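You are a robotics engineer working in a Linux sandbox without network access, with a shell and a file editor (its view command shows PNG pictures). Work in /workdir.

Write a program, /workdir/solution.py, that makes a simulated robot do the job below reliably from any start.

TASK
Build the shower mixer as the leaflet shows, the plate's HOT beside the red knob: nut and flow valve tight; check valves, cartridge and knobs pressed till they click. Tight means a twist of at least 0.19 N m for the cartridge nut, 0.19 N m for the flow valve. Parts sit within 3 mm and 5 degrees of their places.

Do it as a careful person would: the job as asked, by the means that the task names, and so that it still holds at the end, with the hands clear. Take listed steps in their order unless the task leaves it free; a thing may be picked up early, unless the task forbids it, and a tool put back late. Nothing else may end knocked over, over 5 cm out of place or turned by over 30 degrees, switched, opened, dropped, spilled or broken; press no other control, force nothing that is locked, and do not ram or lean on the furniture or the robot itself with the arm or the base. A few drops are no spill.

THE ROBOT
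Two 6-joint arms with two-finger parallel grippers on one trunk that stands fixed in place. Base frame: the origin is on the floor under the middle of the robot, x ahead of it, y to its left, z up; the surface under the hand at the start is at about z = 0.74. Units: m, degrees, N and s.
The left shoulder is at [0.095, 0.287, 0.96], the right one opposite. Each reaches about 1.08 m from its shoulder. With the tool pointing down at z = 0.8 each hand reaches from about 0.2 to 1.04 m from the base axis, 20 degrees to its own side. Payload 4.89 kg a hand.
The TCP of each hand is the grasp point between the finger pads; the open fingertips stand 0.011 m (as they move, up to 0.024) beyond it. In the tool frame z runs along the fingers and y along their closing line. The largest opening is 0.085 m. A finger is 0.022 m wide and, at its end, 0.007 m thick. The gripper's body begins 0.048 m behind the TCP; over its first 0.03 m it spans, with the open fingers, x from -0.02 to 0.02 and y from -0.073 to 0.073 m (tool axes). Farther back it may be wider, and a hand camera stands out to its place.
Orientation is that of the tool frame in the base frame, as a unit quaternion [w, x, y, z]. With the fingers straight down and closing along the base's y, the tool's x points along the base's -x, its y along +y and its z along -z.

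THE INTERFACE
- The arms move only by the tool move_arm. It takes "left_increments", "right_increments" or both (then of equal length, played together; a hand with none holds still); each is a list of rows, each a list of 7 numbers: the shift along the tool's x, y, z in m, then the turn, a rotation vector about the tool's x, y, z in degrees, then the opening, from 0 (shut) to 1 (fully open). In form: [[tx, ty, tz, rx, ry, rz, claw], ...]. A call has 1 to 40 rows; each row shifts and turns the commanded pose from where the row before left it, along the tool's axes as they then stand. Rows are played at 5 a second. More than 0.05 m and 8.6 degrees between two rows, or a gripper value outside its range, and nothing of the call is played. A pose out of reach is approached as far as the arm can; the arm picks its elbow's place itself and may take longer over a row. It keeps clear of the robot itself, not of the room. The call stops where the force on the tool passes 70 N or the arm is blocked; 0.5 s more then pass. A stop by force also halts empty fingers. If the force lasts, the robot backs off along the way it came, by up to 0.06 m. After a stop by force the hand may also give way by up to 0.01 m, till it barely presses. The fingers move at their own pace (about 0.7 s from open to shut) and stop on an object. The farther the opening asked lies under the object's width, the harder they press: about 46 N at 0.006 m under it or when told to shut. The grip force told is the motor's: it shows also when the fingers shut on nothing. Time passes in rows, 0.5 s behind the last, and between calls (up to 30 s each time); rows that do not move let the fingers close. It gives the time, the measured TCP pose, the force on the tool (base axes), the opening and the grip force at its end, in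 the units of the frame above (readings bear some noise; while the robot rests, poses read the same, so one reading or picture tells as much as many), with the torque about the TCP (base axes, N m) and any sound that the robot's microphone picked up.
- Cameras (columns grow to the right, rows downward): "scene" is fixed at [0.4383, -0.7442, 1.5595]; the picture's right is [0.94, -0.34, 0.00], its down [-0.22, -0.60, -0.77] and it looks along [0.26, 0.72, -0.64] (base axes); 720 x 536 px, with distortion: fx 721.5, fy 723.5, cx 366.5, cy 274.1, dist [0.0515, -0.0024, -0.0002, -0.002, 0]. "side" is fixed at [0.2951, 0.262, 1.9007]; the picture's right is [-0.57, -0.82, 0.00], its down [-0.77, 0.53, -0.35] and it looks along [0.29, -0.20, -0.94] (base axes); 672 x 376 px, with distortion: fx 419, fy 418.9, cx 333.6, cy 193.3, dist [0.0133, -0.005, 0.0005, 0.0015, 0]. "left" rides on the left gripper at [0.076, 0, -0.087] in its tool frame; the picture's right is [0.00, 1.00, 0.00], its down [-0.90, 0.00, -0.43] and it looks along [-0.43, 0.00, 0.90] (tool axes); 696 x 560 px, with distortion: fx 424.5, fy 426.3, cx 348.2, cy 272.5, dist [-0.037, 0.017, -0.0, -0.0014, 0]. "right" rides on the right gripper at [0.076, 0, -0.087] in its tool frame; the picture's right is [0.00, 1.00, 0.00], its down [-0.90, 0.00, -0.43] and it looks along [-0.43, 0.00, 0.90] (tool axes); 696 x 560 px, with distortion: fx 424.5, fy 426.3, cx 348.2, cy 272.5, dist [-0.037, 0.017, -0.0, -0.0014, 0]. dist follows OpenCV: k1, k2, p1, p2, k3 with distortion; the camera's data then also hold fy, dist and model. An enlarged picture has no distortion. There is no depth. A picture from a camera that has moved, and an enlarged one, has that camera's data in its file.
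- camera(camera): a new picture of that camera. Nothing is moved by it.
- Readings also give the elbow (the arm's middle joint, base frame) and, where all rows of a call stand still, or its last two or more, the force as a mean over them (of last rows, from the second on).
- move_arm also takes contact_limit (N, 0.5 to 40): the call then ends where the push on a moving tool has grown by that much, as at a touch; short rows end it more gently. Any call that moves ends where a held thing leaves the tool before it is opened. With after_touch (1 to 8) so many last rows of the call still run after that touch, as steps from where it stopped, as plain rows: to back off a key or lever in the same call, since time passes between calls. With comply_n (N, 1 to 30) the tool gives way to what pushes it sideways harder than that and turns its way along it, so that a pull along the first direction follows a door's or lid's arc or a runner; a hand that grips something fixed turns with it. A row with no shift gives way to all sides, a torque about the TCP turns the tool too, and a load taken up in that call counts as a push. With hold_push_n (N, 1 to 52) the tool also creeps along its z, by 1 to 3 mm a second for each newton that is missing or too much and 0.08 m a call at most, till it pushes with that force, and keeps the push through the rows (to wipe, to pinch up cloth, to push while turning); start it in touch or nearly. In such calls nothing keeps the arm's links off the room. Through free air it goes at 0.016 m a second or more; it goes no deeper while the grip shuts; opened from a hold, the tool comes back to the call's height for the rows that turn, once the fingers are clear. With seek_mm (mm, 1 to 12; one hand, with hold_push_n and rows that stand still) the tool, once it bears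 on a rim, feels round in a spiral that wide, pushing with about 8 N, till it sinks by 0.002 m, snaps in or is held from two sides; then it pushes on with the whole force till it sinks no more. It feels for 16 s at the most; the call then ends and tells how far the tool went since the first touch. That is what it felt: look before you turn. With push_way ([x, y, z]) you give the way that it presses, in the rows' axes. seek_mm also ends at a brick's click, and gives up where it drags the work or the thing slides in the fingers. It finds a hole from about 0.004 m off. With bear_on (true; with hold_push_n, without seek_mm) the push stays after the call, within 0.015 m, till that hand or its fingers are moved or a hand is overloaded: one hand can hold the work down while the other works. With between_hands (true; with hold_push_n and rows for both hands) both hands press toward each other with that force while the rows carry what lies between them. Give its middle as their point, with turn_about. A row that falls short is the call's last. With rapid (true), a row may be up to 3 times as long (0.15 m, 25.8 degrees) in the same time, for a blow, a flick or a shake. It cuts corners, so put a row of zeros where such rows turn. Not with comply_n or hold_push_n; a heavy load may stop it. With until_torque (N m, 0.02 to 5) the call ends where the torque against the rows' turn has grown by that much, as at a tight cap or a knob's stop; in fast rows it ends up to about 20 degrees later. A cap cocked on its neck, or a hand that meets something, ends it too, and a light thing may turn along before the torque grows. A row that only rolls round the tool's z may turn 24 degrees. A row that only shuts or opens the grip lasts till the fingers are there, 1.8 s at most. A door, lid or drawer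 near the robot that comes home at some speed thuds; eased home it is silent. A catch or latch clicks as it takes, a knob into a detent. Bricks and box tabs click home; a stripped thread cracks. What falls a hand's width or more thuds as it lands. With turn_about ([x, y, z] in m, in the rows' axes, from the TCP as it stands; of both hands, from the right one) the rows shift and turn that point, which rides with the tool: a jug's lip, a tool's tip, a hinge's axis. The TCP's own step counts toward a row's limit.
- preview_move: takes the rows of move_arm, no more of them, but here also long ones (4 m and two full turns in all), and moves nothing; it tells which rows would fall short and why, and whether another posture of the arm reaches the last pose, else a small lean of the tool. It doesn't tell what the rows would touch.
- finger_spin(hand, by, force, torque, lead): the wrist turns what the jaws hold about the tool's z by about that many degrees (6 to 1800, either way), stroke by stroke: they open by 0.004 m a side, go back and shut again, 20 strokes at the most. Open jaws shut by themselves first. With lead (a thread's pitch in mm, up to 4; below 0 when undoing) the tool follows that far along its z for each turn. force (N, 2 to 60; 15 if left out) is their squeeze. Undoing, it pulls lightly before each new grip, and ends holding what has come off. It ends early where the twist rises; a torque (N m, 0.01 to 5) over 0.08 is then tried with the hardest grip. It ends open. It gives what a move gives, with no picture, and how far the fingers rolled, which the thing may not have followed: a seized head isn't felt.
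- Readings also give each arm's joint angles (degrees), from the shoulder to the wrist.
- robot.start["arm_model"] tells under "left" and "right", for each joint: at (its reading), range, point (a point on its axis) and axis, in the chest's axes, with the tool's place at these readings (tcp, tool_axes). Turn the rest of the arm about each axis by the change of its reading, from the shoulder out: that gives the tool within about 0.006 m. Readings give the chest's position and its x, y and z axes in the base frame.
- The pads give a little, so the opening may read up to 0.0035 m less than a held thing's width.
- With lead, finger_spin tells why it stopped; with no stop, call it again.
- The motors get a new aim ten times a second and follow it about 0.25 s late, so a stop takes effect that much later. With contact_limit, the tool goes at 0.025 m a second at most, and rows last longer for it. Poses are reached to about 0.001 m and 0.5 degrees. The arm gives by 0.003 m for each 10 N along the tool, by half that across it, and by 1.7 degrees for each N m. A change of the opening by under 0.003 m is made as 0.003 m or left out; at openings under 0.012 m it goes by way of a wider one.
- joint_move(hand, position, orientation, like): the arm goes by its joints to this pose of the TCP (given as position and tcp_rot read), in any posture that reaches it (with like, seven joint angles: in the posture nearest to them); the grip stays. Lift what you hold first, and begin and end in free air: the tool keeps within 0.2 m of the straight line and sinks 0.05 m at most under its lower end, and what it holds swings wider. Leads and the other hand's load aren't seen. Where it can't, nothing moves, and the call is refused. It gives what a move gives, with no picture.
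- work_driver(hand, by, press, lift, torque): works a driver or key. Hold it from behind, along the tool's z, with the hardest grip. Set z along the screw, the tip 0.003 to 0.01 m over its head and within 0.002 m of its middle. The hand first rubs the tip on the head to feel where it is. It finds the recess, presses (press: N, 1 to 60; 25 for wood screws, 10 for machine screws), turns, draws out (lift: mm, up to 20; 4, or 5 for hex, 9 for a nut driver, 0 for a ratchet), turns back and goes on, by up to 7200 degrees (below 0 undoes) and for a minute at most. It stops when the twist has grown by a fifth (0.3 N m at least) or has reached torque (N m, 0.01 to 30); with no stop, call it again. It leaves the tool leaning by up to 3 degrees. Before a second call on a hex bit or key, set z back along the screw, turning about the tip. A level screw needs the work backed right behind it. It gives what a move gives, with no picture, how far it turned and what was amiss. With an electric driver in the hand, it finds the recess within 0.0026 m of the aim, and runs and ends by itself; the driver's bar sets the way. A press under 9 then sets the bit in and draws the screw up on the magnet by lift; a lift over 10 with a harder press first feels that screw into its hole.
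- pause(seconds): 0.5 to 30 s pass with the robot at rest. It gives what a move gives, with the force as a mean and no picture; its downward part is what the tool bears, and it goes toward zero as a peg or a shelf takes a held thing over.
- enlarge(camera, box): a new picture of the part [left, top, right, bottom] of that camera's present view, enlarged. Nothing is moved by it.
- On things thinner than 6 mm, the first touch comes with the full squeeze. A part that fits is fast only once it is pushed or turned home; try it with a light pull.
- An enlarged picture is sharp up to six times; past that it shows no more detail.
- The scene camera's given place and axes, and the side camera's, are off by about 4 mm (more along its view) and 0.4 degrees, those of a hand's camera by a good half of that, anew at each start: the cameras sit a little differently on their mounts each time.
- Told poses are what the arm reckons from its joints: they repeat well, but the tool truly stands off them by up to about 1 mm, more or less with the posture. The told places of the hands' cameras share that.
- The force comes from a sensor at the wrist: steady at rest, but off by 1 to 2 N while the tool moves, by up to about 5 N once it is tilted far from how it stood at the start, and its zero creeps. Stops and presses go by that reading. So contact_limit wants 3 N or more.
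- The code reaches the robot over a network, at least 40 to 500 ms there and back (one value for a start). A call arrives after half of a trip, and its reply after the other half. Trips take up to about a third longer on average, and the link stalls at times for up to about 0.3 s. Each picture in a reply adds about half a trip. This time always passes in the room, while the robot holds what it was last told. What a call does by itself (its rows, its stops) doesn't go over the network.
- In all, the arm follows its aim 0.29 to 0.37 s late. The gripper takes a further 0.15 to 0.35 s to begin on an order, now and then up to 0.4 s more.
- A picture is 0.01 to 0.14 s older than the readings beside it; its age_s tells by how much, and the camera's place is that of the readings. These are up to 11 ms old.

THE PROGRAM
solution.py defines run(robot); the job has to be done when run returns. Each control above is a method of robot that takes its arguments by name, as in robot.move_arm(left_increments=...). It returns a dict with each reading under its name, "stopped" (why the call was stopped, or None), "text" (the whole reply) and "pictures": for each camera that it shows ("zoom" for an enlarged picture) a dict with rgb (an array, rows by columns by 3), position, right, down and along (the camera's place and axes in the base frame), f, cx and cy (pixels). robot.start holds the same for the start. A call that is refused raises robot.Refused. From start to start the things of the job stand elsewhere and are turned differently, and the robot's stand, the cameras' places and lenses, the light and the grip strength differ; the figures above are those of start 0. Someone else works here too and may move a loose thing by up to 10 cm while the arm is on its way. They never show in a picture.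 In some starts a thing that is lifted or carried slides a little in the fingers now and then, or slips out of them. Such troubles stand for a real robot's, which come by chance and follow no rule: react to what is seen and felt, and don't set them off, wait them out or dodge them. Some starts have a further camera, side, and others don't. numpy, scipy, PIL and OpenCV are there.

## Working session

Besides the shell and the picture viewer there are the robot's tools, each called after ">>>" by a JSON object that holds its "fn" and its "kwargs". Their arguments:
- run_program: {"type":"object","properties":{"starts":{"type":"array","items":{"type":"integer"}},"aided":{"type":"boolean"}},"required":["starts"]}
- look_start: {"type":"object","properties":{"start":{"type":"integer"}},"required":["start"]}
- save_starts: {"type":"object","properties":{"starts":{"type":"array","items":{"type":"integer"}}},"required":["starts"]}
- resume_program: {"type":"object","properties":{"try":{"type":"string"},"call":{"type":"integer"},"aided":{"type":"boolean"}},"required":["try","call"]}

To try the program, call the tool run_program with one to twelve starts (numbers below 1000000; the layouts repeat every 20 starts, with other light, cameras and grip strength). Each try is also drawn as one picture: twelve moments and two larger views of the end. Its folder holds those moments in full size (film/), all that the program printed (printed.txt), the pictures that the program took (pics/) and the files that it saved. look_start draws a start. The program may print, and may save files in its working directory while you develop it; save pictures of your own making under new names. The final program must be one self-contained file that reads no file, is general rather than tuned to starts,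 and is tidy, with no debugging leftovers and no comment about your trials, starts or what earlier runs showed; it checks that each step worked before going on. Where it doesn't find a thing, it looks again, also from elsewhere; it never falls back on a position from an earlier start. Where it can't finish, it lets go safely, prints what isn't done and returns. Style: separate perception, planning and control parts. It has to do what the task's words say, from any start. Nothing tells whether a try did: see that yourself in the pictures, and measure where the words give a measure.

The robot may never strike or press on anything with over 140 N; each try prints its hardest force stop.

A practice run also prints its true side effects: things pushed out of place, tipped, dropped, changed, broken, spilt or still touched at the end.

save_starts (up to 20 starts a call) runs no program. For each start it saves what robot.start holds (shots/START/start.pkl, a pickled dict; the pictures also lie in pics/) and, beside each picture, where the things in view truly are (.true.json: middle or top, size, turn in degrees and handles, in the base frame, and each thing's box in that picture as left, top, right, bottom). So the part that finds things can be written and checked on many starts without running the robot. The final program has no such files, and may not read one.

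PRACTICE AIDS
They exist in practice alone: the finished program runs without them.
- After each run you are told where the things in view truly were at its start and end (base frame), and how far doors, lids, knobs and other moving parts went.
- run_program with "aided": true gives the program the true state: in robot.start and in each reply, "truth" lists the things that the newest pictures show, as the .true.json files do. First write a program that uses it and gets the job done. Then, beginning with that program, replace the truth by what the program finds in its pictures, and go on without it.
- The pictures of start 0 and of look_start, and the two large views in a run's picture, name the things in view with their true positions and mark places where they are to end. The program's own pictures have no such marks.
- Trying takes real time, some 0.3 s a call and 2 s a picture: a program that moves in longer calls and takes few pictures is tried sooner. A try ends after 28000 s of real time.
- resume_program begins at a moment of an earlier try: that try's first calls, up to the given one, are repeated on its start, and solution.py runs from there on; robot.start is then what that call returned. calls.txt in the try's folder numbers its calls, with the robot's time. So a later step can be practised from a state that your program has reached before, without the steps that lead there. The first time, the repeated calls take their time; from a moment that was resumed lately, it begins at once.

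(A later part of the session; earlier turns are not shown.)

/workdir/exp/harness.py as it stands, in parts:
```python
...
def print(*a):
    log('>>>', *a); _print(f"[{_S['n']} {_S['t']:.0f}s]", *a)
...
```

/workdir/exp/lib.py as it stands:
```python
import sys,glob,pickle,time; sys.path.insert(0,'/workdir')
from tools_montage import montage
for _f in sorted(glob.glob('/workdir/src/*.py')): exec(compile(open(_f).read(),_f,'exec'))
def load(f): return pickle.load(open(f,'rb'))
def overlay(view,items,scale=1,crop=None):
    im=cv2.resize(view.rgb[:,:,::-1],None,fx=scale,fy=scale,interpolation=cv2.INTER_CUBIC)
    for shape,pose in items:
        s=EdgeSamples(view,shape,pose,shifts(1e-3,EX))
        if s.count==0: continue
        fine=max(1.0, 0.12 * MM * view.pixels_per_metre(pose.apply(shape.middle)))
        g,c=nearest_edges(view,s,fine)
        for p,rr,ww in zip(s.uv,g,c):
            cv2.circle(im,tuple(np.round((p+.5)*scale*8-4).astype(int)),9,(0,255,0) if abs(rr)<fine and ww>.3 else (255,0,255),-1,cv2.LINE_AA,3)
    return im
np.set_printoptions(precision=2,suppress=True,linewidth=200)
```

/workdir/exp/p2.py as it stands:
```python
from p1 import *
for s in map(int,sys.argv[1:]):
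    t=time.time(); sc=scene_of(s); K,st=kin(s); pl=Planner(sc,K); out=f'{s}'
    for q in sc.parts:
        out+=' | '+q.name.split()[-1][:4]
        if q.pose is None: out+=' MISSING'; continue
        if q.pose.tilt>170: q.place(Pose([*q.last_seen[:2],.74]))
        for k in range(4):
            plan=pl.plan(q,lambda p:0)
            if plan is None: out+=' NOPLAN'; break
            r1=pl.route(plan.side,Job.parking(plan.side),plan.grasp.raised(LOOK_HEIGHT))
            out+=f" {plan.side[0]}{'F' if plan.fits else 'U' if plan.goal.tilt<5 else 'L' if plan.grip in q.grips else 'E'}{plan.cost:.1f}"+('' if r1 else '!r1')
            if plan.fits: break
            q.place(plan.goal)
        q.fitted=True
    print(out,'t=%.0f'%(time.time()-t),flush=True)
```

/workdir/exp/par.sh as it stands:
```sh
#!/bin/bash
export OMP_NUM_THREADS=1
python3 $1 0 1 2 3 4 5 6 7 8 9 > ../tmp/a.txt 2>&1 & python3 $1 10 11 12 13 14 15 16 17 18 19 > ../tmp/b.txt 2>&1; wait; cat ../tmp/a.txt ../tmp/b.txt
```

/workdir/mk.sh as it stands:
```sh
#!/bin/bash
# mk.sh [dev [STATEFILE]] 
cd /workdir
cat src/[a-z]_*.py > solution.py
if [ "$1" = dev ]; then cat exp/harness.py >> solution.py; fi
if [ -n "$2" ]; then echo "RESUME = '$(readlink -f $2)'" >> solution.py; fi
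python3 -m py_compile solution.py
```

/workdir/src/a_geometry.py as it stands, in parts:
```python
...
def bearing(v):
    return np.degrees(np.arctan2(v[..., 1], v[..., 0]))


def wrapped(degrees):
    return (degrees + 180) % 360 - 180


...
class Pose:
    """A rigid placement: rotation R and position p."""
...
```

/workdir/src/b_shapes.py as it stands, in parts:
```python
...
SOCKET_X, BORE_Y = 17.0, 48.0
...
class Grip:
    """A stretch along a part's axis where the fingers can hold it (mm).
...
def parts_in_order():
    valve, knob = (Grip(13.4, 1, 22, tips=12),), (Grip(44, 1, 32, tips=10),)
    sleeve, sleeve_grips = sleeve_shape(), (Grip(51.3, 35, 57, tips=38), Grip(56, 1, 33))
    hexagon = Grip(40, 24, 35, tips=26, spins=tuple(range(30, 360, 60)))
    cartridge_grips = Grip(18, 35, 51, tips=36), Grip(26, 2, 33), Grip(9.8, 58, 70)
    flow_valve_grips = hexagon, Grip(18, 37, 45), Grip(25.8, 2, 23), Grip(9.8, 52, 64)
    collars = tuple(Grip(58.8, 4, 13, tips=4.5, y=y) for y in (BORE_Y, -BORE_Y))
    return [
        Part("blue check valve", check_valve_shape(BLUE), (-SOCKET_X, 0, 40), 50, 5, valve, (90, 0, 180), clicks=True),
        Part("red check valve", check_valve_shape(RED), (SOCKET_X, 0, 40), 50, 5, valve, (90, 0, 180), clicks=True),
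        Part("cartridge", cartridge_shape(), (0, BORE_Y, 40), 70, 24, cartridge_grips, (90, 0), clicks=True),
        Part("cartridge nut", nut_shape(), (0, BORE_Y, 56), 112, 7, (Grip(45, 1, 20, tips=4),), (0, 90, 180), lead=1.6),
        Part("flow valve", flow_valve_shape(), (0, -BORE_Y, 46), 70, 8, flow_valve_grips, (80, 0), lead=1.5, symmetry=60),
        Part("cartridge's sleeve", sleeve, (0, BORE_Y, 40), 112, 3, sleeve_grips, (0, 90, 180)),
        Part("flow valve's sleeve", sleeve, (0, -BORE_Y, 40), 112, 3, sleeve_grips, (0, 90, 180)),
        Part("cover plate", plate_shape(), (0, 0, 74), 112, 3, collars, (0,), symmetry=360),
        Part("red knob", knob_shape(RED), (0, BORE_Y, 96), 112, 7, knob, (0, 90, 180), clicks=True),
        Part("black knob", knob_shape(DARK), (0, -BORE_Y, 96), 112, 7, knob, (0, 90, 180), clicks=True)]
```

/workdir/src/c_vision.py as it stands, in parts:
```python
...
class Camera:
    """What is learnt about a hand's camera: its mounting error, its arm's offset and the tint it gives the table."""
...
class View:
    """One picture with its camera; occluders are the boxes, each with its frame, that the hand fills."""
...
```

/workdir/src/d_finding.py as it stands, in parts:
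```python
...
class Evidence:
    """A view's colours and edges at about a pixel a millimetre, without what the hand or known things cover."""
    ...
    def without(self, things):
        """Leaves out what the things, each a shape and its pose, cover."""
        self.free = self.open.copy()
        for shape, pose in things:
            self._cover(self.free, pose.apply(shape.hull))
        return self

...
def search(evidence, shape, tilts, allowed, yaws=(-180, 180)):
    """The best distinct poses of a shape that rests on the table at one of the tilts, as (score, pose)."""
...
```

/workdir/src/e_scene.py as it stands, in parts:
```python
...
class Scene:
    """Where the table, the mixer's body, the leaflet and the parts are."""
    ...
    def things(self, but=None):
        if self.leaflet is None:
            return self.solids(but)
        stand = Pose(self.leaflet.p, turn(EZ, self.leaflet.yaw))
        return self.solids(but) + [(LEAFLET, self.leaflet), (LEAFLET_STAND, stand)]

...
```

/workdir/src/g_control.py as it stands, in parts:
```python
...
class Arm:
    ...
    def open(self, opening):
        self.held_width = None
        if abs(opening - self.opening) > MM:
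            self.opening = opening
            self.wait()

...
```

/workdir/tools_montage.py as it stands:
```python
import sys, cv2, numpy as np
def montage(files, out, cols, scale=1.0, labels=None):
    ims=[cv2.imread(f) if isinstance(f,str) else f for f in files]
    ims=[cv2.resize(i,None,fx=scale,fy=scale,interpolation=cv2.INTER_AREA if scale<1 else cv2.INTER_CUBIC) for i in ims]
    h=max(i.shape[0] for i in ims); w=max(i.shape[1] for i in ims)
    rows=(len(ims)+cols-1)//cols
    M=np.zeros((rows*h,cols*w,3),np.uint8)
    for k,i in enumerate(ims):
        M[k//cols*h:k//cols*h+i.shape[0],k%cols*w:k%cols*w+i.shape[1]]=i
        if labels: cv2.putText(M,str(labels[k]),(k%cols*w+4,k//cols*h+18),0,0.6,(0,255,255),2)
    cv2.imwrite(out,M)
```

```bash
cd /workdir && cp -r src old/src_015 && python3 - <<'E'
import re
p='src/b_shapes.py'; s=open(p).read()
s=s.replace("""    collars = tuple(Grip(58.8, 4, 13, tips=4.5, y=y) for y in (BORE_Y, -BORE_Y))
""","""    lengthwise = tuple(end + spin for end in (0, 180) for spin in (-30, -15, 0, 15, 30))
    collars = tuple(Grip(58.8, 4, 13, tips=4.5, y=y, spins=lengthwise) for y in (BORE_Y, -BORE_Y))
""")
open(p,'w').write(s)
E
cd exp && time ./par.sh p2.py | cut -c1-260
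```

```text
0 | valv lU8.6 lF2.4 | valv rL10.9 lU8.4 lF2.4 | cart lU7.2 lF0.3 | nut lF0.0 | valv lU7.1 lF0.3 | slee lF0.3 | slee lF0.0 | plat rF0.4 | knob lF0.0 | knob lF0.2 t=10
1 | valv rL10.2 rU9.3 rF2.4 | valv rU8.9 rF2.4 | cart rL10.7 rU7.2 rF0.4 | nut rF0.5 | valv rL10.0 rU7.6 rF0.3 | slee rF0.4 | slee rF0.0 | plat rF1.1 | knob lU7.2 rF0.1 | knob rF0.0 t=12
2 | valv lU8.3 lF2.4 | valv lL10.0 rU8.7 lF2.5 | cart rU8.3 lF0.3 | nut lF0.3 | valv rL10.9 rU6.8 rF0.4 | slee lF0.3 | slee rF0.1 | plat rF1.3 | knob lF0.0 | knob rF0.1 t=12
3 | valv lU8.3 lF2.4 | valv rL10.0 lU8.7 lF2.4 | cart lU9.9 lF0.3 | nut lF0.4 | valv rU8.6 rF0.3 | slee lF0.3 | slee lF0.0 | plat rF1.2 | knob lF0.0 | knob rF0.0 t=11
4 | valv rU8.3 rF2.5 | valv rU8.3 rF2.6 | cart lU7.2 lF0.4 | nut lF0.3 | valv rF0.4 | slee lF1.4 | slee lF0.4 | plat rF0.4 | knob lF0.6 | knob rF0.1 t=10
5 | valv rU8.4 rF2.4 | valv lL10.1 lU8.7 lF2.4 | cart rL10.5 rU7.2 lF0.3 | nut lF0.3 | valv lU7.9 lF0.3 | slee lF0.3 | slee lF0.0 | plat rF1.1 | knob lF0.0 | knob rF0.0 t=12
6 | valv rL10.1 rU8.5 lF2.4 | valv lL10.4 lU8.4 lF2.4 | cart lU7.2 lF0.3 | nut lF0.4 | valv lL12.2 lU6.8 lF0.3 | slee lF0.3 | slee lF0.0 | plat rF2.0 | knob lF0.0 | knob lF0.2 t=11
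7 | valv lU8.3 lF2.4 | valv rU8.3 lF2.5 | cart rL12.0 rU7.2 lF0.3 | nut lF0.3 | valv lU7.4 lF0.4 | slee lF0.9 | slee lF0.1 | plat rU8.5 lF1.1 | knob lF0.0 | knob rF0.7 t=12
8 | valv rL10.0 lU8.4 rF2.4 | valv rL10.0 rU8.5 rF2.4 | cart lU7.6 lF0.3 | nut rF0.1 | valv rU8.3 rF0.3 | slee lF0.3 | slee lF0.0 | plat rF0.3 | knob lF0.1 | knob rF0.0 t=11
9 | valv lU8.3 lF2.4 | valv rU8.4 lF2.4 | cart lL10.3 rU7.2 lF0.3 | nut lF0.1 | valv rU7.1 rF0.3 | slee lF0.3 | slee rF0.0 | plat rF0.4 | knob lF0.0 | knob rF0.0 t=11
10 | valv rU8.7 lF2.4 | valv lU8.5 lF2.4 | cart lU7.3 lF0.3 | nut lF0.3 | valv rL10.3 rU6.8 rF0.3 | slee lF0.3 | slee lF0.0 | plat rF2.1 | knob lF0.0 | knob rF0.0 t=11
11 | valv rU9.1 lF2.4 | valv rU8.3 lF2.4 | cart lL11.9 lU7.2 lF0.3 | nut lF0.3 | valv rU8.6 rF0.3 | slee lF0.3 | slee lF0.0 | plat rF1.1 | knob lF0.0 | knob rF0.0 t=11
12 | valv lU9.1 lF2.4 | valv lU8.4 lF2.6 | cart lU7.2 lF0.3 | nut lF0.4 | valv rU7.6 lF0.5 | slee lF0.3 | slee lF0.2 | plat rF0.9 | knob lF0.3 | knob rF0.7 t=11
13 | valv rU8.9 rF2.4 | valv lU8.3 rF2.5 | cart lU9.7 rF0.5 | nut lF0.4 | valv rU6.9 rF0.3 | slee rF0.5 | slee lF1.0 | plat rF0.4 | knob lF0.7 | knob rF0.0 t=10
14 | valv rL10.5 lU8.5 lF2.4 | valv lL10.0 rU8.9 lF2.6 | cart rL11.4 lU7.2 lF0.4 | nut lF0.2 | valv lF0.5 | slee lF0.4 | slee lF0.2 | plat rF0.7 | knob lF0.3 | knob rF0.4 t=11
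15 | valv rU9.3 rF2.4 | valv lL10.0 lU8.4 lF2.4 | cart rU7.2 rF0.3 | nut rF0.0 | valv rU6.8 lF0.3 | slee lF0.3 | slee lF0.0 | plat rF0.3 | knob lF0.0 | knob rF0.0 t=11
16 | valv lL10.1 lU8.3 lF2.4 | valv lL10.0 lU8.4 lF2.4 | cart lU7.5 lF0.3 | nut lF0.4 | valv lF1.0 | slee lF0.3 | slee lF0.0 | plat rU8.8 lF0.3 | knob lF0.0 | knob lF0.1 t=10
17 | valv rL10.1 rU8.6 rF2.4 | valv lU8.6 rF2.4 | cart rU7.2 rF0.3 | nut rF0.5 | valv rL10.0 rU9.7 rF0.3 | slee rF0.3 | slee lU6.0 rF0.0 | plat rF1.3 | knob lU7.7 rF0.1 | knob rF0.0 t=13
18 | valv rU9.0 lF2.4 | valv rU8.4 rF2.4 | cart rL10.0 rU7.2 lF0.3 | nut rF0.3 | valv rU6.8 rF0.3 | slee lF0.3 | slee rF0.0 | plat rF0.4 | knob lF0.0 | knob rF0.0 t=11
19 | valv rL10.0 rU8.4 lF2.4 | valv lL10.1 lU9.2 lF2.4 | cart lU7.4 lF0.3 | nut lF0.1 | valv rF0.4 | slee lF0.3 | slee lF0.0 | plat rF0.9 | knob lF0.0 | knob rF0.2 t=11
real	1m53.227s
user	3m37.368s
sys	0m4.045s
```

```bash
cd /workdir && ./mk.sh dev
```

```text
(no output)
```

>>> {"fn": "run_program", "kwargs": {"starts": [12,13,14,15,16,17,18,19,5,10], "aided": true}}

```text
start 12: the program ran to its end; ended at 1157 s after 414 calls; force stops 0; side effects: none; picture: runs/016_start12/film.png
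truly, at the start (base frame, m): trim sleeve middle [0.669, 0.081, 0.769], turned -128.0 degrees; trim sleeve middle [0.693, 0.182, 0.769], turned 2.0 degrees; cover plate middle [0.866, -0.235, 0.747], turned -111.0 degrees; red check valve middle [0.556, 0.22, 0.747], turned -117.0 degrees; blue check valve middle [0.594, -0.079, 0.747], turned 83.0 degrees; thermostat cartridge middle [0.576, 0.083, 0.753], turned 174.0 degrees; cartridge nut middle [0.784, 0.33, 0.751], turned -81.0 degrees; flow valve middle [0.798, -0.069, 0.759], turned -23.0 degrees; temperature knob middle [0.895, 0.239, 0.757], turned -165.0 degrees; flow knob middle [0.719, -0.17, 0.757], turned -84.0 degrees
truly, at the end (base frame, m): trim sleeve middle [0.81, 0.033, 0.809], turned -97.0 degrees; trim sleeve middle [0.809, 0.13, 0.809], turned 22.0 degrees; cover plate middle [0.81, 0.081, 0.821], turned -89.0 degrees; red check valve middle [0.827, 0.082, 0.792], turned -160.0 degrees; blue check valve middle [0.793, 0.082, 0.792], turned 35.0 degrees; thermostat cartridge middle [0.809, 0.13, 0.816], turned -174.0 degrees; cartridge nut middle [0.809, 0.13, 0.807], turned 17.0 degrees; flow valve middle [0.811, 0.034, 0.819], turned 94.0 degrees; temperature knob middle [0.809, 0.13, 0.853], turned -179.0 degrees; flow knob middle [0.811, 0.034, 0.853], turned -43.0 degrees
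[95 267s] blue check valve: fitted
[133 343s] red check valve: fitted
[160 403s] cartridge: it slipped out of the fingers
[221 523s] cartridge: fitted
[246 655s] cartridge nut: fitted
[292 855s] flow valve: fitted
[317 921s] cartridge's sleeve: fitted
[339 968s] flow valve's sleeve: fitted
[363 1030s] cover plate: fitted
[388 1094s] red knob: fitted
[411 1143s] black knob: fitted

start 13: the program ran to its end; ended at 1075 s after 378 calls; force stops 0; side effects: none; picture: runs/016_start13/film.png
truly, at the start (base frame, m): trim sleeve middle [0.777, 0.284, 0.769], turned -62.0 degrees; trim sleeve middle [0.534, 0.135, 0.769], turned -130.0 degrees; cover plate middle [0.672, -0.435, 0.747], turned -43.0 degrees; red check valve middle [0.703, 0.113, 0.747], turned -56.0 degrees; blue check valve middle [0.593, -0.047, 0.747], turned 176.0 degrees; thermostat cartridge middle [0.694, -0.101, 0.753], turned 104.0 degrees; cartridge nut middle [0.819, 0.176, 0.751], turned 89.0 degrees; flow valve middle [0.761, -0.272, 0.759], turned 44.0 degrees; temperature knob middle [0.901, 0.267, 0.757], turned 34.0 degrees; flow knob middle [0.653, -0.241, 0.757], turned -138.0 degrees
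truly, at the end (base frame, m): trim sleeve middle [0.794, -0.02, 0.809], turned -80.0 degrees; trim sleeve middle [0.778, -0.115, 0.809], turned -159.0 degrees; cover plate middle [0.786, -0.067, 0.821], turned -100.0 degrees; red check valve middle [0.803, -0.07, 0.792], turned 40.0 degrees; blue check valve middle [0.769, -0.064, 0.792], turned 174.0 degrees; thermostat cartridge middle [0.795, -0.02, 0.816], turned -77.0 degrees; cartridge nut middle [0.794, -0.02, 0.807], turned 30.0 degrees; flow valve middle [0.778, -0.115, 0.819], turned 142.0 degrees; temperature knob middle [0.795, -0.02, 0.853], turned 52.0 degrees; flow knob middle [0.778, -0.115, 0.853], turned -127.0 degrees
[92 222s] blue check valve: fitted
[138 335s] red check valve: fitted
[181 431s] cartridge: fitted
[207 574s] cartridge nut: fitted
[251 759s] flow valve: fitted
[276 822s] cartridge's sleeve: fitted
[302 894s] flow valve's sleeve: fitted
[324 940s] cover plate: fitted
[350 1003s] red knob: fitted
[375 1063s] black knob: fitted

start 14: the program ran to its end; ended at 1105 s after 419 calls; force stops 0; side effects: none; picture: runs/016_start14/film.png
truly, at the start (base frame, m): trim sleeve middle [0.64, 0.188, 0.769], turned -105.0 degrees; trim sleeve middle [0.684, 0.275, 0.769], turned -118.0 degrees; cover plate middle [0.798, -0.373, 0.747], turned -159.0 degrees; red check valve middle [0.673, 0.1, 0.747], turned 178.0 degrees; blue check valve middle [0.707, -0.069, 0.747], turned -117.0 degrees; thermostat cartridge middle [0.831, -0.071, 0.753], turned -26.0 degrees; cartridge nut middle [0.645, 0.356, 0.751], turned -104.0 degrees; flow valve middle [0.644, -0.069, 0.773], turned -115.0 degrees; temperature knob middle [0.872, 0.214, 0.757], turned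 108.0 degrees; flow knob middle [0.705, -0.21, 0.757], turned -76.0 degrees
truly, at the end (base frame, m): trim sleeve middle [0.804, 0.112, 0.809], turned -88.0 degrees; trim sleeve middle [0.798, 0.016, 0.809], turned -108.0 degrees; cover plate middle [0.801, 0.065, 0.821], turned -93.0 degrees; red check valve middle [0.818, 0.062, 0.792], turned -149.0 degrees; blue check valve middle [0.784, 0.064, 0.792], turned -153.0 degrees; thermostat cartridge middle [0.804, 0.111, 0.816], turned -171.0 degrees; cartridge nut middle [0.804, 0.111, 0.807], turned -148.0 degrees; flow valve middle [0.798, 0.015, 0.819], turned -91.0 degrees; temperature knob middle [0.804, 0.111, 0.853], turned 78.0 degrees; flow knob middle [0.798, 0.015, 0.853], turned -61.0 degrees
[105 239s] blue check valve: fitted
[155 351s] red check valve: the fingers closed to 0 mm instead of 13 mm
[180 392s] red check valve: fitted
[243 537s] cartridge: fitted
[268 677s] cartridge nut: fitted
[293 813s] flow valve: fitted
[315 859s] cartridge's sleeve: fitted
[337 905s] flow valve's sleeve: fitted
[362 965s] cover plate: fitted
[388 1027s] red knob: fitted
[416 1092s] black knob: fitted

start 15: the program ran to its end; ended at 1163 s after 441 calls; force stops 0; side effects: none; picture: runs/016_start15/film.png
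truly, at the start (base frame, m): trim sleeve middle [0.665, 0.195, 0.769], turned -105.0 degrees; trim sleeve middle [0.633, 0.298, 0.769], turned 40.0 degrees; cover plate middle [0.749, -0.278, 0.747], turned -66.0 degrees; red check valve middle [0.517, 0.037, 0.747], turned 141.0 degrees; blue check valve middle [0.471, -0.125, 0.747], turned -35.0 degrees; thermostat cartridge middle [0.444, -0.021, 0.753], turned 4.0 degrees; cartridge nut middle [0.567, 0.206, 0.751], turned -43.0 degrees; flow valve middle [0.541, -0.203, 0.759], turned 122.0 degrees; temperature knob middle [0.759, 0.259, 0.757], turned -119.0 degrees; flow knob middle [0.529, -0.291, 0.757], turned -23.0 degrees
truly, at the end (base frame, m): trim sleeve middle [0.652, 0.057, 0.809], turned -90.0 degrees; trim sleeve middle [0.658, -0.039, 0.809], turned 12.0 degrees; cover plate middle [0.655, 0.009, 0.821], turned -86.0 degrees; red check valve middle [0.671, 0.01, 0.792], turned 107.0 degrees; blue check valve middle [0.637, 0.007, 0.792], turned 87.0 degrees; thermostat cartridge middle [0.651, 0.056, 0.816], turned 55.0 degrees; cartridge nut middle [0.651, 0.056, 0.807], turned -73.0 degrees; flow valve middle [0.658, -0.04, 0.819], turned 95.0 degrees; temperature knob middle [0.651, 0.056, 0.853], turned -129.0 degrees; flow knob middle [0.658, -0.04, 0.853], turned -14.0 degrees
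[87 218s] blue check valve: fitted
[142 316s] red check valve: fitted
[151 335s] cartridge: the fingers closed to 0 mm instead of 26 mm
[165 362s] cartridge: it slipped out of the fingers
[207 444s] cartridge: fitted
[232 585s] cartridge nut: fitted
[273 759s] flow valve: fitted
[295 806s] cartridge's sleeve: fitted
[318 858s] flow valve's sleeve: fitted
[355 967s] cover plate: it will not go in as it is held
[385 1027s] cover plate: fitted
[410 1087s] red knob: fitted
[438 1151s] black knob: fitted

start 16: the program ran to its end; ended at 2424 s after 936 calls; force stops 0; side effects: none; picture: runs/016_start16/film.png
truly, at the start (base frame, m): trim sleeve middle [0.593, 0.166, 0.769], turned 106.0 degrees; trim sleeve middle [0.784, 0.389, 0.769], turned 86.0 degrees; cover plate middle [0.955, -0.028, 0.747], turned -72.0 degrees; red check valve middle [0.628, 0.335, 0.747], turned -175.0 degrees; blue check valve middle [0.683, 0.079, 0.747], turned -67.0 degrees; thermostat cartridge middle [0.68, 0.391, 0.753], turned -104.0 degrees; cartridge nut middle [0.73, 0.561, 0.751], turned 5.0 degrees; flow valve middle [0.841, -0.005, 0.773], turned -80.0 degrees; temperature knob middle [0.801, 0.493, 0.757], turned 39.0 degrees; flow knob middle [0.77, 0.013, 0.757], turned -44.0 degrees
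truly, at the end (base frame, m): trim sleeve middle [0.593, 0.166, 0.769], turned 106.0 degrees; trim sleeve middle [0.784, 0.389, 0.769], turned 86.0 degrees; cover plate middle [0.955, -0.028, 0.747], turned -72.0 degrees; red check valve middle [0.628, 0.335, 0.747], turned -175.0 degrees; blue check valve middle [0.683, 0.079, 0.747], turned -67.0 degrees; thermostat cartridge middle [0.68, 0.391, 0.753], turned -104.0 degrees; cartridge nut middle [0.73, 0.561, 0.751], turned 5.0 degrees; flow valve middle [0.841, -0.005, 0.773], turned -80.0 degrees; temperature knob middle [0.801, 0.493, 0.757], turned 39.0 degrees; flow knob middle [0.77, 0.013, 0.757], turned -44.0 degrees
[52 148s] blue check valve: it is not where it was
[132 354s] blue check valve: it is not where it was
[212 560s] blue check valve: it is not where it was
[292 767s] blue check valve: it is not where it was
[372 971s] blue check valve: it is not where it was
[452 1177s] blue check valve: it is not where it was
[532 1381s] blue check valve: it is not where it was
[612 1586s] blue check valve: it is not where it was
[692 1791s] blue check valve: it is not where it was
[772 1997s] blue check valve: it is not where it was
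[852 2203s] blue check valve: it is not where it was
[932 2409s] blue check valve: it is not where it was
[933 2412s] giving up, since the blue check valve could not be fitted; not fitted: blue check valve, red check valve, cartridge, cartridge nut, flow valve, cartridge's sleeve, flow valve's sleeve, cover plate, red knob, black knob

start 17: the program ran to its end; ended at 2363 s after 930 calls; force stops 0; side effects: none; picture: runs/016_start17/film.png
truly, at the start (base frame, m): trim sleeve middle [0.605, -0.154, 0.769], turned 78.0 degrees; trim sleeve middle [0.771, 0.196, 0.769], turned 177.0 degrees; cover plate middle [0.867, -0.534, 0.747], turned 85.0 degrees; red check valve middle [0.697, -0.09, 0.747], turned -39.0 degrees; blue check valve middle [0.632, -0.22, 0.747], turned -56.0 degrees; thermostat cartridge middle [0.721, -0.01, 0.753], turned -144.0 degrees; cartridge nut middle [0.72, 0.091, 0.751], turned -117.0 degrees; flow valve middle [0.75, -0.364, 0.759], turned -96.0 degrees; temperature knob middle [0.925, -0.071, 0.757], turned -95.0 degrees; flow knob middle [0.602, -0.34, 0.757], turned 51.0 degrees
truly, at the end (base frame, m): trim sleeve middle [0.605, -0.154, 0.769], turned 78.0 degrees; trim sleeve middle [0.771, 0.196, 0.769], turned 177.0 degrees; cover plate middle [0.867, -0.534, 0.747], turned 85.0 degrees; red check valve middle [0.697, -0.09, 0.747], turned -39.0 degrees; blue check valve middle [0.56, -0.012, 0.747], turned 30.0 degrees; thermostat cartridge middle [0.721, -0.01, 0.753], turned -144.0 degrees; cartridge nut middle [0.72, 0.091, 0.751], turned -117.0 degrees; flow valve middle [0.75, -0.364, 0.759], turned -96.0 degrees; temperature knob middle [0.925, -0.071, 0.757], turned -95.0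 degrees; flow knob middle [0.602, -0.34, 0.757], turned 51.0 degrees
[57 158s] blue check valve: it is not where it was
[134 354s] blue check valve: it is not where it was
[212 552s] blue check valve: it is not where it was
[290 749s] blue check valve: it is not where it was
[368 944s] blue check valve: it is not where it was
[446 1140s] blue check valve: it is not where it was
[524 1337s] blue check valve: it is not where it was
[602 1534s] blue check valve: it is not where it was
[680 1731s] blue check valve: it is not where it was
[758 1929s] blue check valve: it is not where it was
[836 2128s] blue check valve: it is not where it was
[927 2351s] giving up, since the blue check valve could not be fitted; not fitted: blue check valve, red check valve, cartridge, cartridge nut, flow valve, cartridge's sleeve, flow valve's sleeve, cover plate, red knob, black knob

start 18: the program ran to its end; ended at 993 s after 372 calls; force stops 0; side effects: none; picture: runs/016_start18/film.png
truly, at the start (base frame, m): trim sleeve middle [0.679, 0.256, 0.769], turned 95.0 degrees; trim sleeve middle [0.524, 0.091, 0.769], turned 107.0 degrees; cover plate middle [0.891, -0.314, 0.747], turned -23.0 degrees; red check valve middle [0.464, -0.098, 0.747], turned 155.0 degrees; blue check valve middle [0.528, -0.034, 0.747], turned 97.0 degrees; thermostat cartridge middle [0.616, 0.165, 0.753], turned -133.0 degrees; cartridge nut middle [0.511, 0.194, 0.751], turned -154.0 degrees; flow valve middle [0.688, -0.286, 0.759], turned 33.0 degrees; temperature knob middle [0.704, 0.136, 0.757], turned -3.0 degrees; flow knob middle [0.459, -0.212, 0.757], turned 16.0 degrees; leaflet middle [0.855, 0.046, 0.873], turned -96.0 degrees
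truly, at the end (base frame, m): trim sleeve middle [0.654, 0.003, 0.809], turned 76.0 degrees; trim sleeve middle [0.65, -0.093, 0.809], turned 84.0 degrees; cover plate middle [0.652, -0.045, 0.821], turned -93.0 degrees; red check valve middle [0.668, -0.045, 0.792], turned 171.0 degrees; blue check valve middle [0.634, -0.044, 0.792], turned 165.0 degrees; thermostat cartridge middle [0.653, 0.003, 0.816], turned -96.0 degrees; cartridge nut middle [0.653, 0.003, 0.807], turned -130.0 degrees; flow valve middle [0.649, -0.093, 0.819], turned 90.0 degrees; temperature knob middle [0.653, 0.003, 0.854], turned -24.0 degrees; flow knob middle [0.649, -0.093, 0.853], turned 2.0 degrees
[87 219s] blue check valve: fitted
[125 289s] red check valve: fitted
[182 404s] cartridge: fitted
[209 541s] cartridge nut: fitted
[251 712s] flow valve: fitted
[276 776s] cartridge's sleeve: fitted
[298 824s] flow valve's sleeve: fitted
[323 888s] cover plate: fitted
[347 935s] red knob: fitted
[369 981s] black knob: fitted

start 19: the program ran to its end; ended at 1096 s after 389 calls; force stops 0; side effects: none; picture: runs/016_start19/film.png
truly, at the start (base frame, m): trim sleeve middle [0.523, 0.052, 0.769], turned -86.0 degrees; trim sleeve middle [0.702, 0.4, 0.769], turned 76.0 degrees; cover plate middle [0.909, -0.186, 0.747], turned -83.0 degrees; red check valve middle [0.74, 0.28, 0.747], turned -52.0 degrees; blue check valve middle [0.672, -0.055, 0.747], turned 176.0 degrees; thermostat cartridge middle [0.605, 0.057, 0.753], turned -65.0 degrees; cartridge nut middle [0.441, 0.237, 0.751], turned -14.0 degrees; flow valve middle [0.762, -0.058, 0.773], turned -70.0 degrees; temperature knob middle [0.674, 0.314, 0.757], turned -73.0 degrees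; flow knob middle [0.684, -0.162, 0.757], turned -87.0 degrees
truly, at the end (base frame, m): trim sleeve middle [0.723, 0.141, 0.809], turned -70.0 degrees; trim sleeve middle [0.743, 0.046, 0.809], turned 48.0 degrees; cover plate middle [0.732, 0.094, 0.821], turned -79.0 degrees; red check valve middle [0.749, 0.097, 0.792], turned 46.0 degrees; blue check valve middle [0.716, 0.09, 0.792], turned -142.0 degrees; thermostat cartridge middle [0.723, 0.14, 0.816], turned 109.0 degrees; cartridge nut middle [0.723, 0.141, 0.807], turned -60.0 degrees; flow valve middle [0.742, 0.046, 0.819], turned -77.0 degrees; temperature knob middle [0.723, 0.14, 0.853], turned -80.0 degrees; flow knob middle [0.742, 0.046, 0.853], turned -91.0 degrees
[113 284s] blue check valve: fitted
[170 407s] red check valve: fitted
[208 485s] cartridge: fitted
[233 635s] cartridge nut: fitted
[258 777s] flow valve: fitted
[280 828s] cartridge's sleeve: fitted
[302 883s] flow valve's sleeve: fitted
[328 950s] cover plate: fitted
[352 1013s] red knob: fitted
[360 1032s] black knob: the fingers met something on their way down
[386 1082s] black knob: fitted

start 5: the program ran to its end; ended at 1043 s after 392 calls; force stops 0; side effects: none; picture: runs/016_start5/film.png
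truly, at the start (base frame, m): trim sleeve middle [0.648, 0.47, 0.769], turned -112.0 degrees; trim sleeve middle [0.434, 0.162, 0.769], turned 66.0 degrees; cover plate middle [0.771, -0.292, 0.747], turned 106.0 degrees; red check valve middle [0.532, 0.182, 0.747], turned -57.0 degrees; blue check valve middle [0.573, -0.164, 0.747], turned 166.0 degrees; thermostat cartridge middle [0.744, 0.033, 0.753], turned 81.0 degrees; cartridge nut middle [0.536, 0.309, 0.751], turned -178.0 degrees; flow valve middle [0.716, -0.138, 0.759], turned -173.0 degrees; temperature knob middle [0.657, 0.253, 0.757], turned -180.0 degrees; flow knob middle [0.548, -0.252, 0.757], turned -98.0 degrees
truly, at the end (base frame, m): trim sleeve middle [0.631, 0.058, 0.809], turned -148.0 degrees; trim sleeve middle [0.632, -0.039, 0.809], turned 59.0 degrees; cover plate middle [0.631, 0.01, 0.821], turned -90.0 degrees; red check valve middle [0.648, 0.01, 0.792], turned 103.0 degrees; blue check valve middle [0.614, 0.01, 0.792], turned -157.0 degrees; thermostat cartridge middle [0.63, 0.058, 0.816], turned 50.0 degrees; cartridge nut middle [0.63, 0.058, 0.807], turned 133.0 degrees; flow valve middle [0.632, -0.038, 0.819], turned 93.0 degrees; temperature knob middle [0.63, 0.058, 0.853], turned 162.0 degrees; flow knob middle [0.632, -0.038, 0.853], turned -97.0 degrees
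[94 231s] blue check valve: fitted
[154 356s] red check valve: fitted
[209 457s] cartridge: fitted
[234 598s] cartridge nut: fitted
[276 771s] flow valve: fitted
[298 823s] cartridge's sleeve: fitted
[319 869s] flow valve's sleeve: fitted
[343 928s] cover plate: fitted
[367 986s] red knob: fitted
[389 1030s] black knob: fitted

start 10: the program ran to its end; ended at 1125 s after 408 calls; force stops 0; side effects: none; picture: runs/016_start10/film.png
truly, at the start (base frame, m): trim sleeve middle [0.724, 0.203, 0.769], turned 26.0 degrees; trim sleeve middle [0.832, 0.38, 0.769], turned 54.0 degrees; cover plate middle [0.952, -0.238, 0.747], turned 115.0 degrees; red check valve middle [0.591, 0.098, 0.747], turned -71.0 degrees; blue check valve middle [0.62, -0.161, 0.747], turned 146.0 degrees; thermostat cartridge middle [0.856, 0.079, 0.753], turned 117.0 degrees; cartridge nut middle [0.683, 0.316, 0.751], turned 69.0 degrees; flow valve middle [0.775, -0.143, 0.759], turned 70.0 degrees; temperature knob middle [0.769, 0.284, 0.757], turned -103.0 degrees; flow knob middle [0.758, -0.216, 0.757], turned -99.0 degrees
truly, at the end (base frame, m): trim sleeve middle [0.722, -0.011, 0.809], turned 12.0 degrees; trim sleeve middle [0.723, 0.085, 0.809], turned 59.0 degrees; cover plate middle [0.723, 0.038, 0.821], turned -91.0 degrees; red check valve middle [0.74, 0.037, 0.792], turned -33.0 degrees; blue check valve middle [0.706, 0.038, 0.792], turned -178.0 degrees; thermostat cartridge middle [0.724, 0.085, 0.816], turned -29.0 degrees; cartridge nut middle [0.723, 0.085, 0.807], turned 23.0 degrees; flow valve middle [0.722, -0.011, 0.819], turned 92.0 degrees; temperature knob middle [0.724, 0.085, 0.853], turned -89.0 degrees;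 flow knob middle [0.722, -0.011, 0.853], turned -70.0 degrees
[90 238s] blue check valve: fitted
[131 327s] red check valve: fitted
[169 401s] cartridge: fitted
[194 541s] cartridge nut: fitted
[257 761s] flow valve: fitted
[282 826s] cartridge's sleeve: fitted
[304 875s] flow valve's sleeve: fitted
[320 923s] cover plate: it will not go in as it is held
[359 1011s] cover plate: fitted
[380 1053s] red knob: fitted
[405 1112s] black knob: fitted
```

```bash
cd /workdir; for s in 16 17; do grep -E "^body|blue check valve \[" runs/016_start$s/log.txt | head -2 | sed 's/  */ /g' | cut -c1-250; awk '/=== blue/{p=1} p' runs/016_start$s/log.txt | head -14 | sed 's/  */ /g' | cut -c1-210; ls runs/016_start$s/f00[4-6]*identify* | head -4; done
```

```text
body [798.8 197.4 740. ] y7 t0.0 leaflet [930.8 348.1 740.5] y9 t27.0 {'left': (array([0. , 0. , 0.2]), array([-1.3, 1.2, -0.8])), 'right': (array([ 1.1, -2. , 0.2]), array([-0.5, 0.6, -1.9]))}
 blue check valve [686.6 66.4 746.7] y107 t90.0
=== blue check valve call 48 real 242 cpu 31
 plan blue check valve at [686.6 66.4 746.7] y107 t90.0: left cost10.1 fits=False grip13.4 grasp [683.3 77.4 767.3] y-73 t0 goal [628.8 12.6 746.7] y140 t90.0 cpu0.3
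49 142s l travel<approach<fit incr=2 p[811.1 225.1 944.1] y63 t26 F[-0.1 -0.6 0.6] w85.3 
50 148s l travel<approach<fit incr=25 p[684.6 76.8 845.7] y-73 t0 F[0.1 0.8 0.2] w85.3 
 fit f0052_009_identify q0.31 [682.1 81. 740. ] y-163 t0.0 moved[-0.3 -0.1 0. ] 0.0deg truth blue check valve d[-0.9 2. 4.5] y-67.0 t90
 fit f0052_010_identify q0.32 [681.7 81.9 763. ] y-17 t180.0 moved[-0.7 0.8 0. ] 0.0deg truth blue check valve d[-1.3 2.9 4.5] y-67.0 t90
>>> blue check valve: it is not where it was
53 151s l back_off<fit<_saving_fit incr=5 p[684.4 77.1 905.2] y-73 t0 F[ 0.1 -0.3 -0.4] w85.3 
54 152s l travel<hunt<<genexpr> incr=2 p[684.1 77. 916. ] y-73 t0 F[ 0. 0.5 -0.2] w85.3 
55 155s l travel<hunt<<genexpr> incr=10 p[653.2 93.2 988.2] y-29 t11 F[-0.1 0.1 0.1] w85.3 
57 157s l travel<hunt<<genexpr> incr=2 p[653.2 93.2 988.2] y-29 t11 F[-0.3 0.1 0. ] w85.3 
58 160s l travel<hunt<<genexpr> incr=9 p[671.1 109.9 988.3] y-68 t11 F[-0.6 0.1 -0.2] w85.3 
60 162s l travel<park<use incr=2 p[670.9 110. 991.3] y-68 t11 F[-0.5 0. -0.4] w85.3 
61 171s l travel<park<use incr=40 p[ 408.5 607.9 1098.2] y-2 t1 F[ 0.3 -0.3 -0.2] w85.3 
runs/016_start16/f0052_009_identify.jpg
runs/016_start16/f0052_010_identify.jpg
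body [ 797. -175.1 740. ] y-10 t0.0 leaflet [982.1 -95.2 740.5] y-8 t27.0 {'left': (array([-0.3, 2.4, 0.2]), array([-1.8, 0.7, -3.8])), 'right': (array([0. , 0. , 0.1]), array([ 1.5, -1.7, -3.6]))}
 blue check valve [ 624.6 -207.8 746.7] y-62 t90.0
=== blue check valve call 49 real 246 cpu 34
 plan blue check valve at [ 624.6 -207.8 746.7] y-62 t90.0: right cost9.3 fits=False grip13.4 grasp [ 636.4 -230. 766.8] y118 t40 goal [ 650. -250. 740.] y80 t0.0 cpu0.8
50 142s r travel<approach<fit incr=2 p[ 814.8 -203.1 943.5] y-62 t25 F[-0.4 0. 0. ] w85.1 
51 149s r travel<approach<fit incr=32 p[ 635.6 -230.3 845.4] y118 t40 F[-0.9 0.2 -0.1] w85.1 
 fit f0053_009_identify q0.72 [ 637.3 -228.5 746.7] y125 t90.0 moved[-0.3 0.5 0. ] 0.5deg truth blue check valve d[-1.2 1. -0.3] y-56.0 t90
 fit f0053_010_identify q0.48 [ 624.2 -209.4 746.7] y-55 t90.0 moved[-0.4 0.6 0. ] 0.5deg truth blue check valve d[-1.3 1.1 -0.3] y-56.0 t90
 fit f0053_011_identify q0.16 [ 634.2 -224.7 740. ] y127 t0.0 moved[-0.3 0.1 0. ] 0.0deg truth blue check valve d[ 2.2 -4.7 4.5] y-56.0 t90
 fit f0053_012_identify q0.19 [ 633.8 -225. 763. ] y53 t180.0 moved[-0.7 -0.2 0. ] 0.0deg truth blue check valve d[ 1.8 -5. 4.5] y-56.0 t90
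 plan blue check valve at [ 637.3 -228.5 746.7] y125 t90.0: right cost10.1 fits=False grip13.4 grasp [ 630.8 -219. 767.3] y-55 t0 goal [ 660.8 -246.1 746.7] y-160 t90.0 cpu0.3
54 151s r travel<approach<fit incr=2 p[ 635.6 -230.2 845.4] y118 t40 F[-1. 0. -0.1] w85.1 
55 158s r travel<approach<fit incr=31 p[ 630.6 -218.6 842.3] y-55 t0 F[ 0.6 -0.8 -0.1] w85.1 
 fit f0057_013_identify q0.26 [ 629.5 -215.8 740. ] y-162 t0.0 moved[-0.4 2.2 0. ] 0.0deg truth blue check valve d[-2.5 4.2 4.5] y-56.0 t90
 fit f0057_014_identify q0.29 [ 629.6 -215.9 763. ] y-18 t180.0 moved[-0.3 2.1 0. ] 0.0deg truth blue check valve d[-2.4 4.1 4.5] y-56.0 t90
>>> blue check valve: it is not where it was
runs/016_start17/f0053_009_identify.jpg
runs/016_start17/f0053_010_identify.jpg
runs/016_start17/f0053_011_identify.jpg
runs/016_start17/f0053_012_identify.jpg
```

```bash
cd /workdir/exp && cat > rv.py <<'E'
from lib import *
def view_of(f):
    d=load(f); cam=Camera(); cam.correction=Pose(*d['cam'][:2]); cam.offset=d['cam'][2]; cam.table_tint=d['cam'][3]
    R=d['told'][1]
    pic=dict(rgb=cv2.imdecode(d['png'],1),right=R[:,0],down=R[:,1],along=R[:,2],position=d['told'][0],f=d['focal'][0],fy=d['focal'][1],cx=d['centre'][0],cy=d['centre'][1],dist=d['dist'])
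    v=View(pic,cam,[(Pose(p,R),lo,hi) for p,R,lo,hi in d['occ']]); v.truth=d['truth']; return v
def scene_from(f):
    d=load(f); sc=Scene(); up=lambda p: None if p is None else Pose(*p)
    sc.outline,sc.body,sc.leaflet=d['outline'],up(d['body']),up(d['leaflet'])
    for q,(p,ls,ft) in zip(sc.parts,d['parts']): q.pose,q.last_seen,q.fitted=up(p),ls,ft
    return sc
def pp(p): return 'None' if p is None else f"{p.p*1e3} y{bearing(p.axis) if 5 < p.tilt < 175 else wrapped(p.yaw):.0f} t{p.tilt:.1f}"
E
cat > r1.py <<'E'
from rv import *
ims=[]
for run,st,vs in (('016_start16',48,(51,52,56,59)),('016_start17',49,(52,53,56,57))):
    sc=scene_from(f'../runs/{run}/state{st:04d}.pkl'); q=sc.parts[0]
    for n in vs:
        v=view_of(f'../runs/{run}/v{n:04d}.pkl'); e=Evidence(v)
        found=search([e.without(sc.things(but=q))],q.shape,q.rests,lambda m: np.linalg.norm((m-q.last_seen)[:,:2],axis=1)<0.13)
        print(run,n,v.camera.table_tint,[(round(float(s),2),pp(p)) for s,p in found[:3]])
        ims.append(cv2.resize(v.rgb[:,:,::-1],(464,373)))
cv2.imwrite('../tmp/m.png',np.vstack([np.hstack(ims[:4]),np.hstack(ims[4:])]))
E
python3 r1.py
```

```text
016_start16 51 [ 0.16 -0.3   5.25] [(0.81, '[687.61  67.93 746.7 ] y113 t90.0'), (0.8, '[681.65  81.05 740.  ] y168 t0.0'), (0.79, '[682.13  80.54 763.  ] y-138 t180.0')]
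016_start16 52 [ 0.16 -0.3   5.25] [(0.85, '[687.37  67.82 746.7 ] y111 t90.0'), (0.81, '[682.63  80.26 763.  ] y-112 t180.0'), (0.8, '[681.85  80.3  740.  ] y163 t0.0')]
016_start16 56 [ 0.16 -0.3   5.25] [(0.79, '[687.36  66.83 746.7 ] y112 t90.0'), (0.68, '[680.51  78.4  763.  ] y-131 t180.0'), (0.67, '[680.72  78.34 740.  ] y135 t0.0')]
016_start16 59 [ 0.16 -0.3   5.25] [(0.83, '[681.99  80.46 740.  ] y-176 t0.0'), (0.82, '[681.99  79.41 763.  ] y4 t180.0')]
016_start17 52 [ 0.14 -0.26  5.15] [(0.92, '[ 637.52 -228.99  746.7 ] y124 t90.0'), (0.68, '[ 634.01 -224.21  763.  ] y-121 t180.0'), (0.66, '[ 635.17 -225.17  740.  ] y-42 t0.0')]
016_start17 53 [ 0.14 -0.26  5.15] [(0.98, '[ 637.33 -228.7   746.7 ] y124 t90.0'), (0.76, '[ 634.34 -224.3   763.  ] y-132 t180.0'), (0.75, '[ 633.53 -225.1   740.  ] y135 t0.0')]
016_start17 56 [ 0.14 -0.26  5.15] [(0.83, '[ 630.9  -218.25  763.  ] y139 t180.0'), (0.8, '[ 630.02 -218.32  740.  ] y-161 t0.0')]
016_start17 57 [ 0.14 -0.26  5.15] [(0.83, '[ 631.49 -218.76  763.  ] y-22 t180.0'), (0.81, '[ 630.42 -217.33  740.  ] y-169 t0.0')]
```

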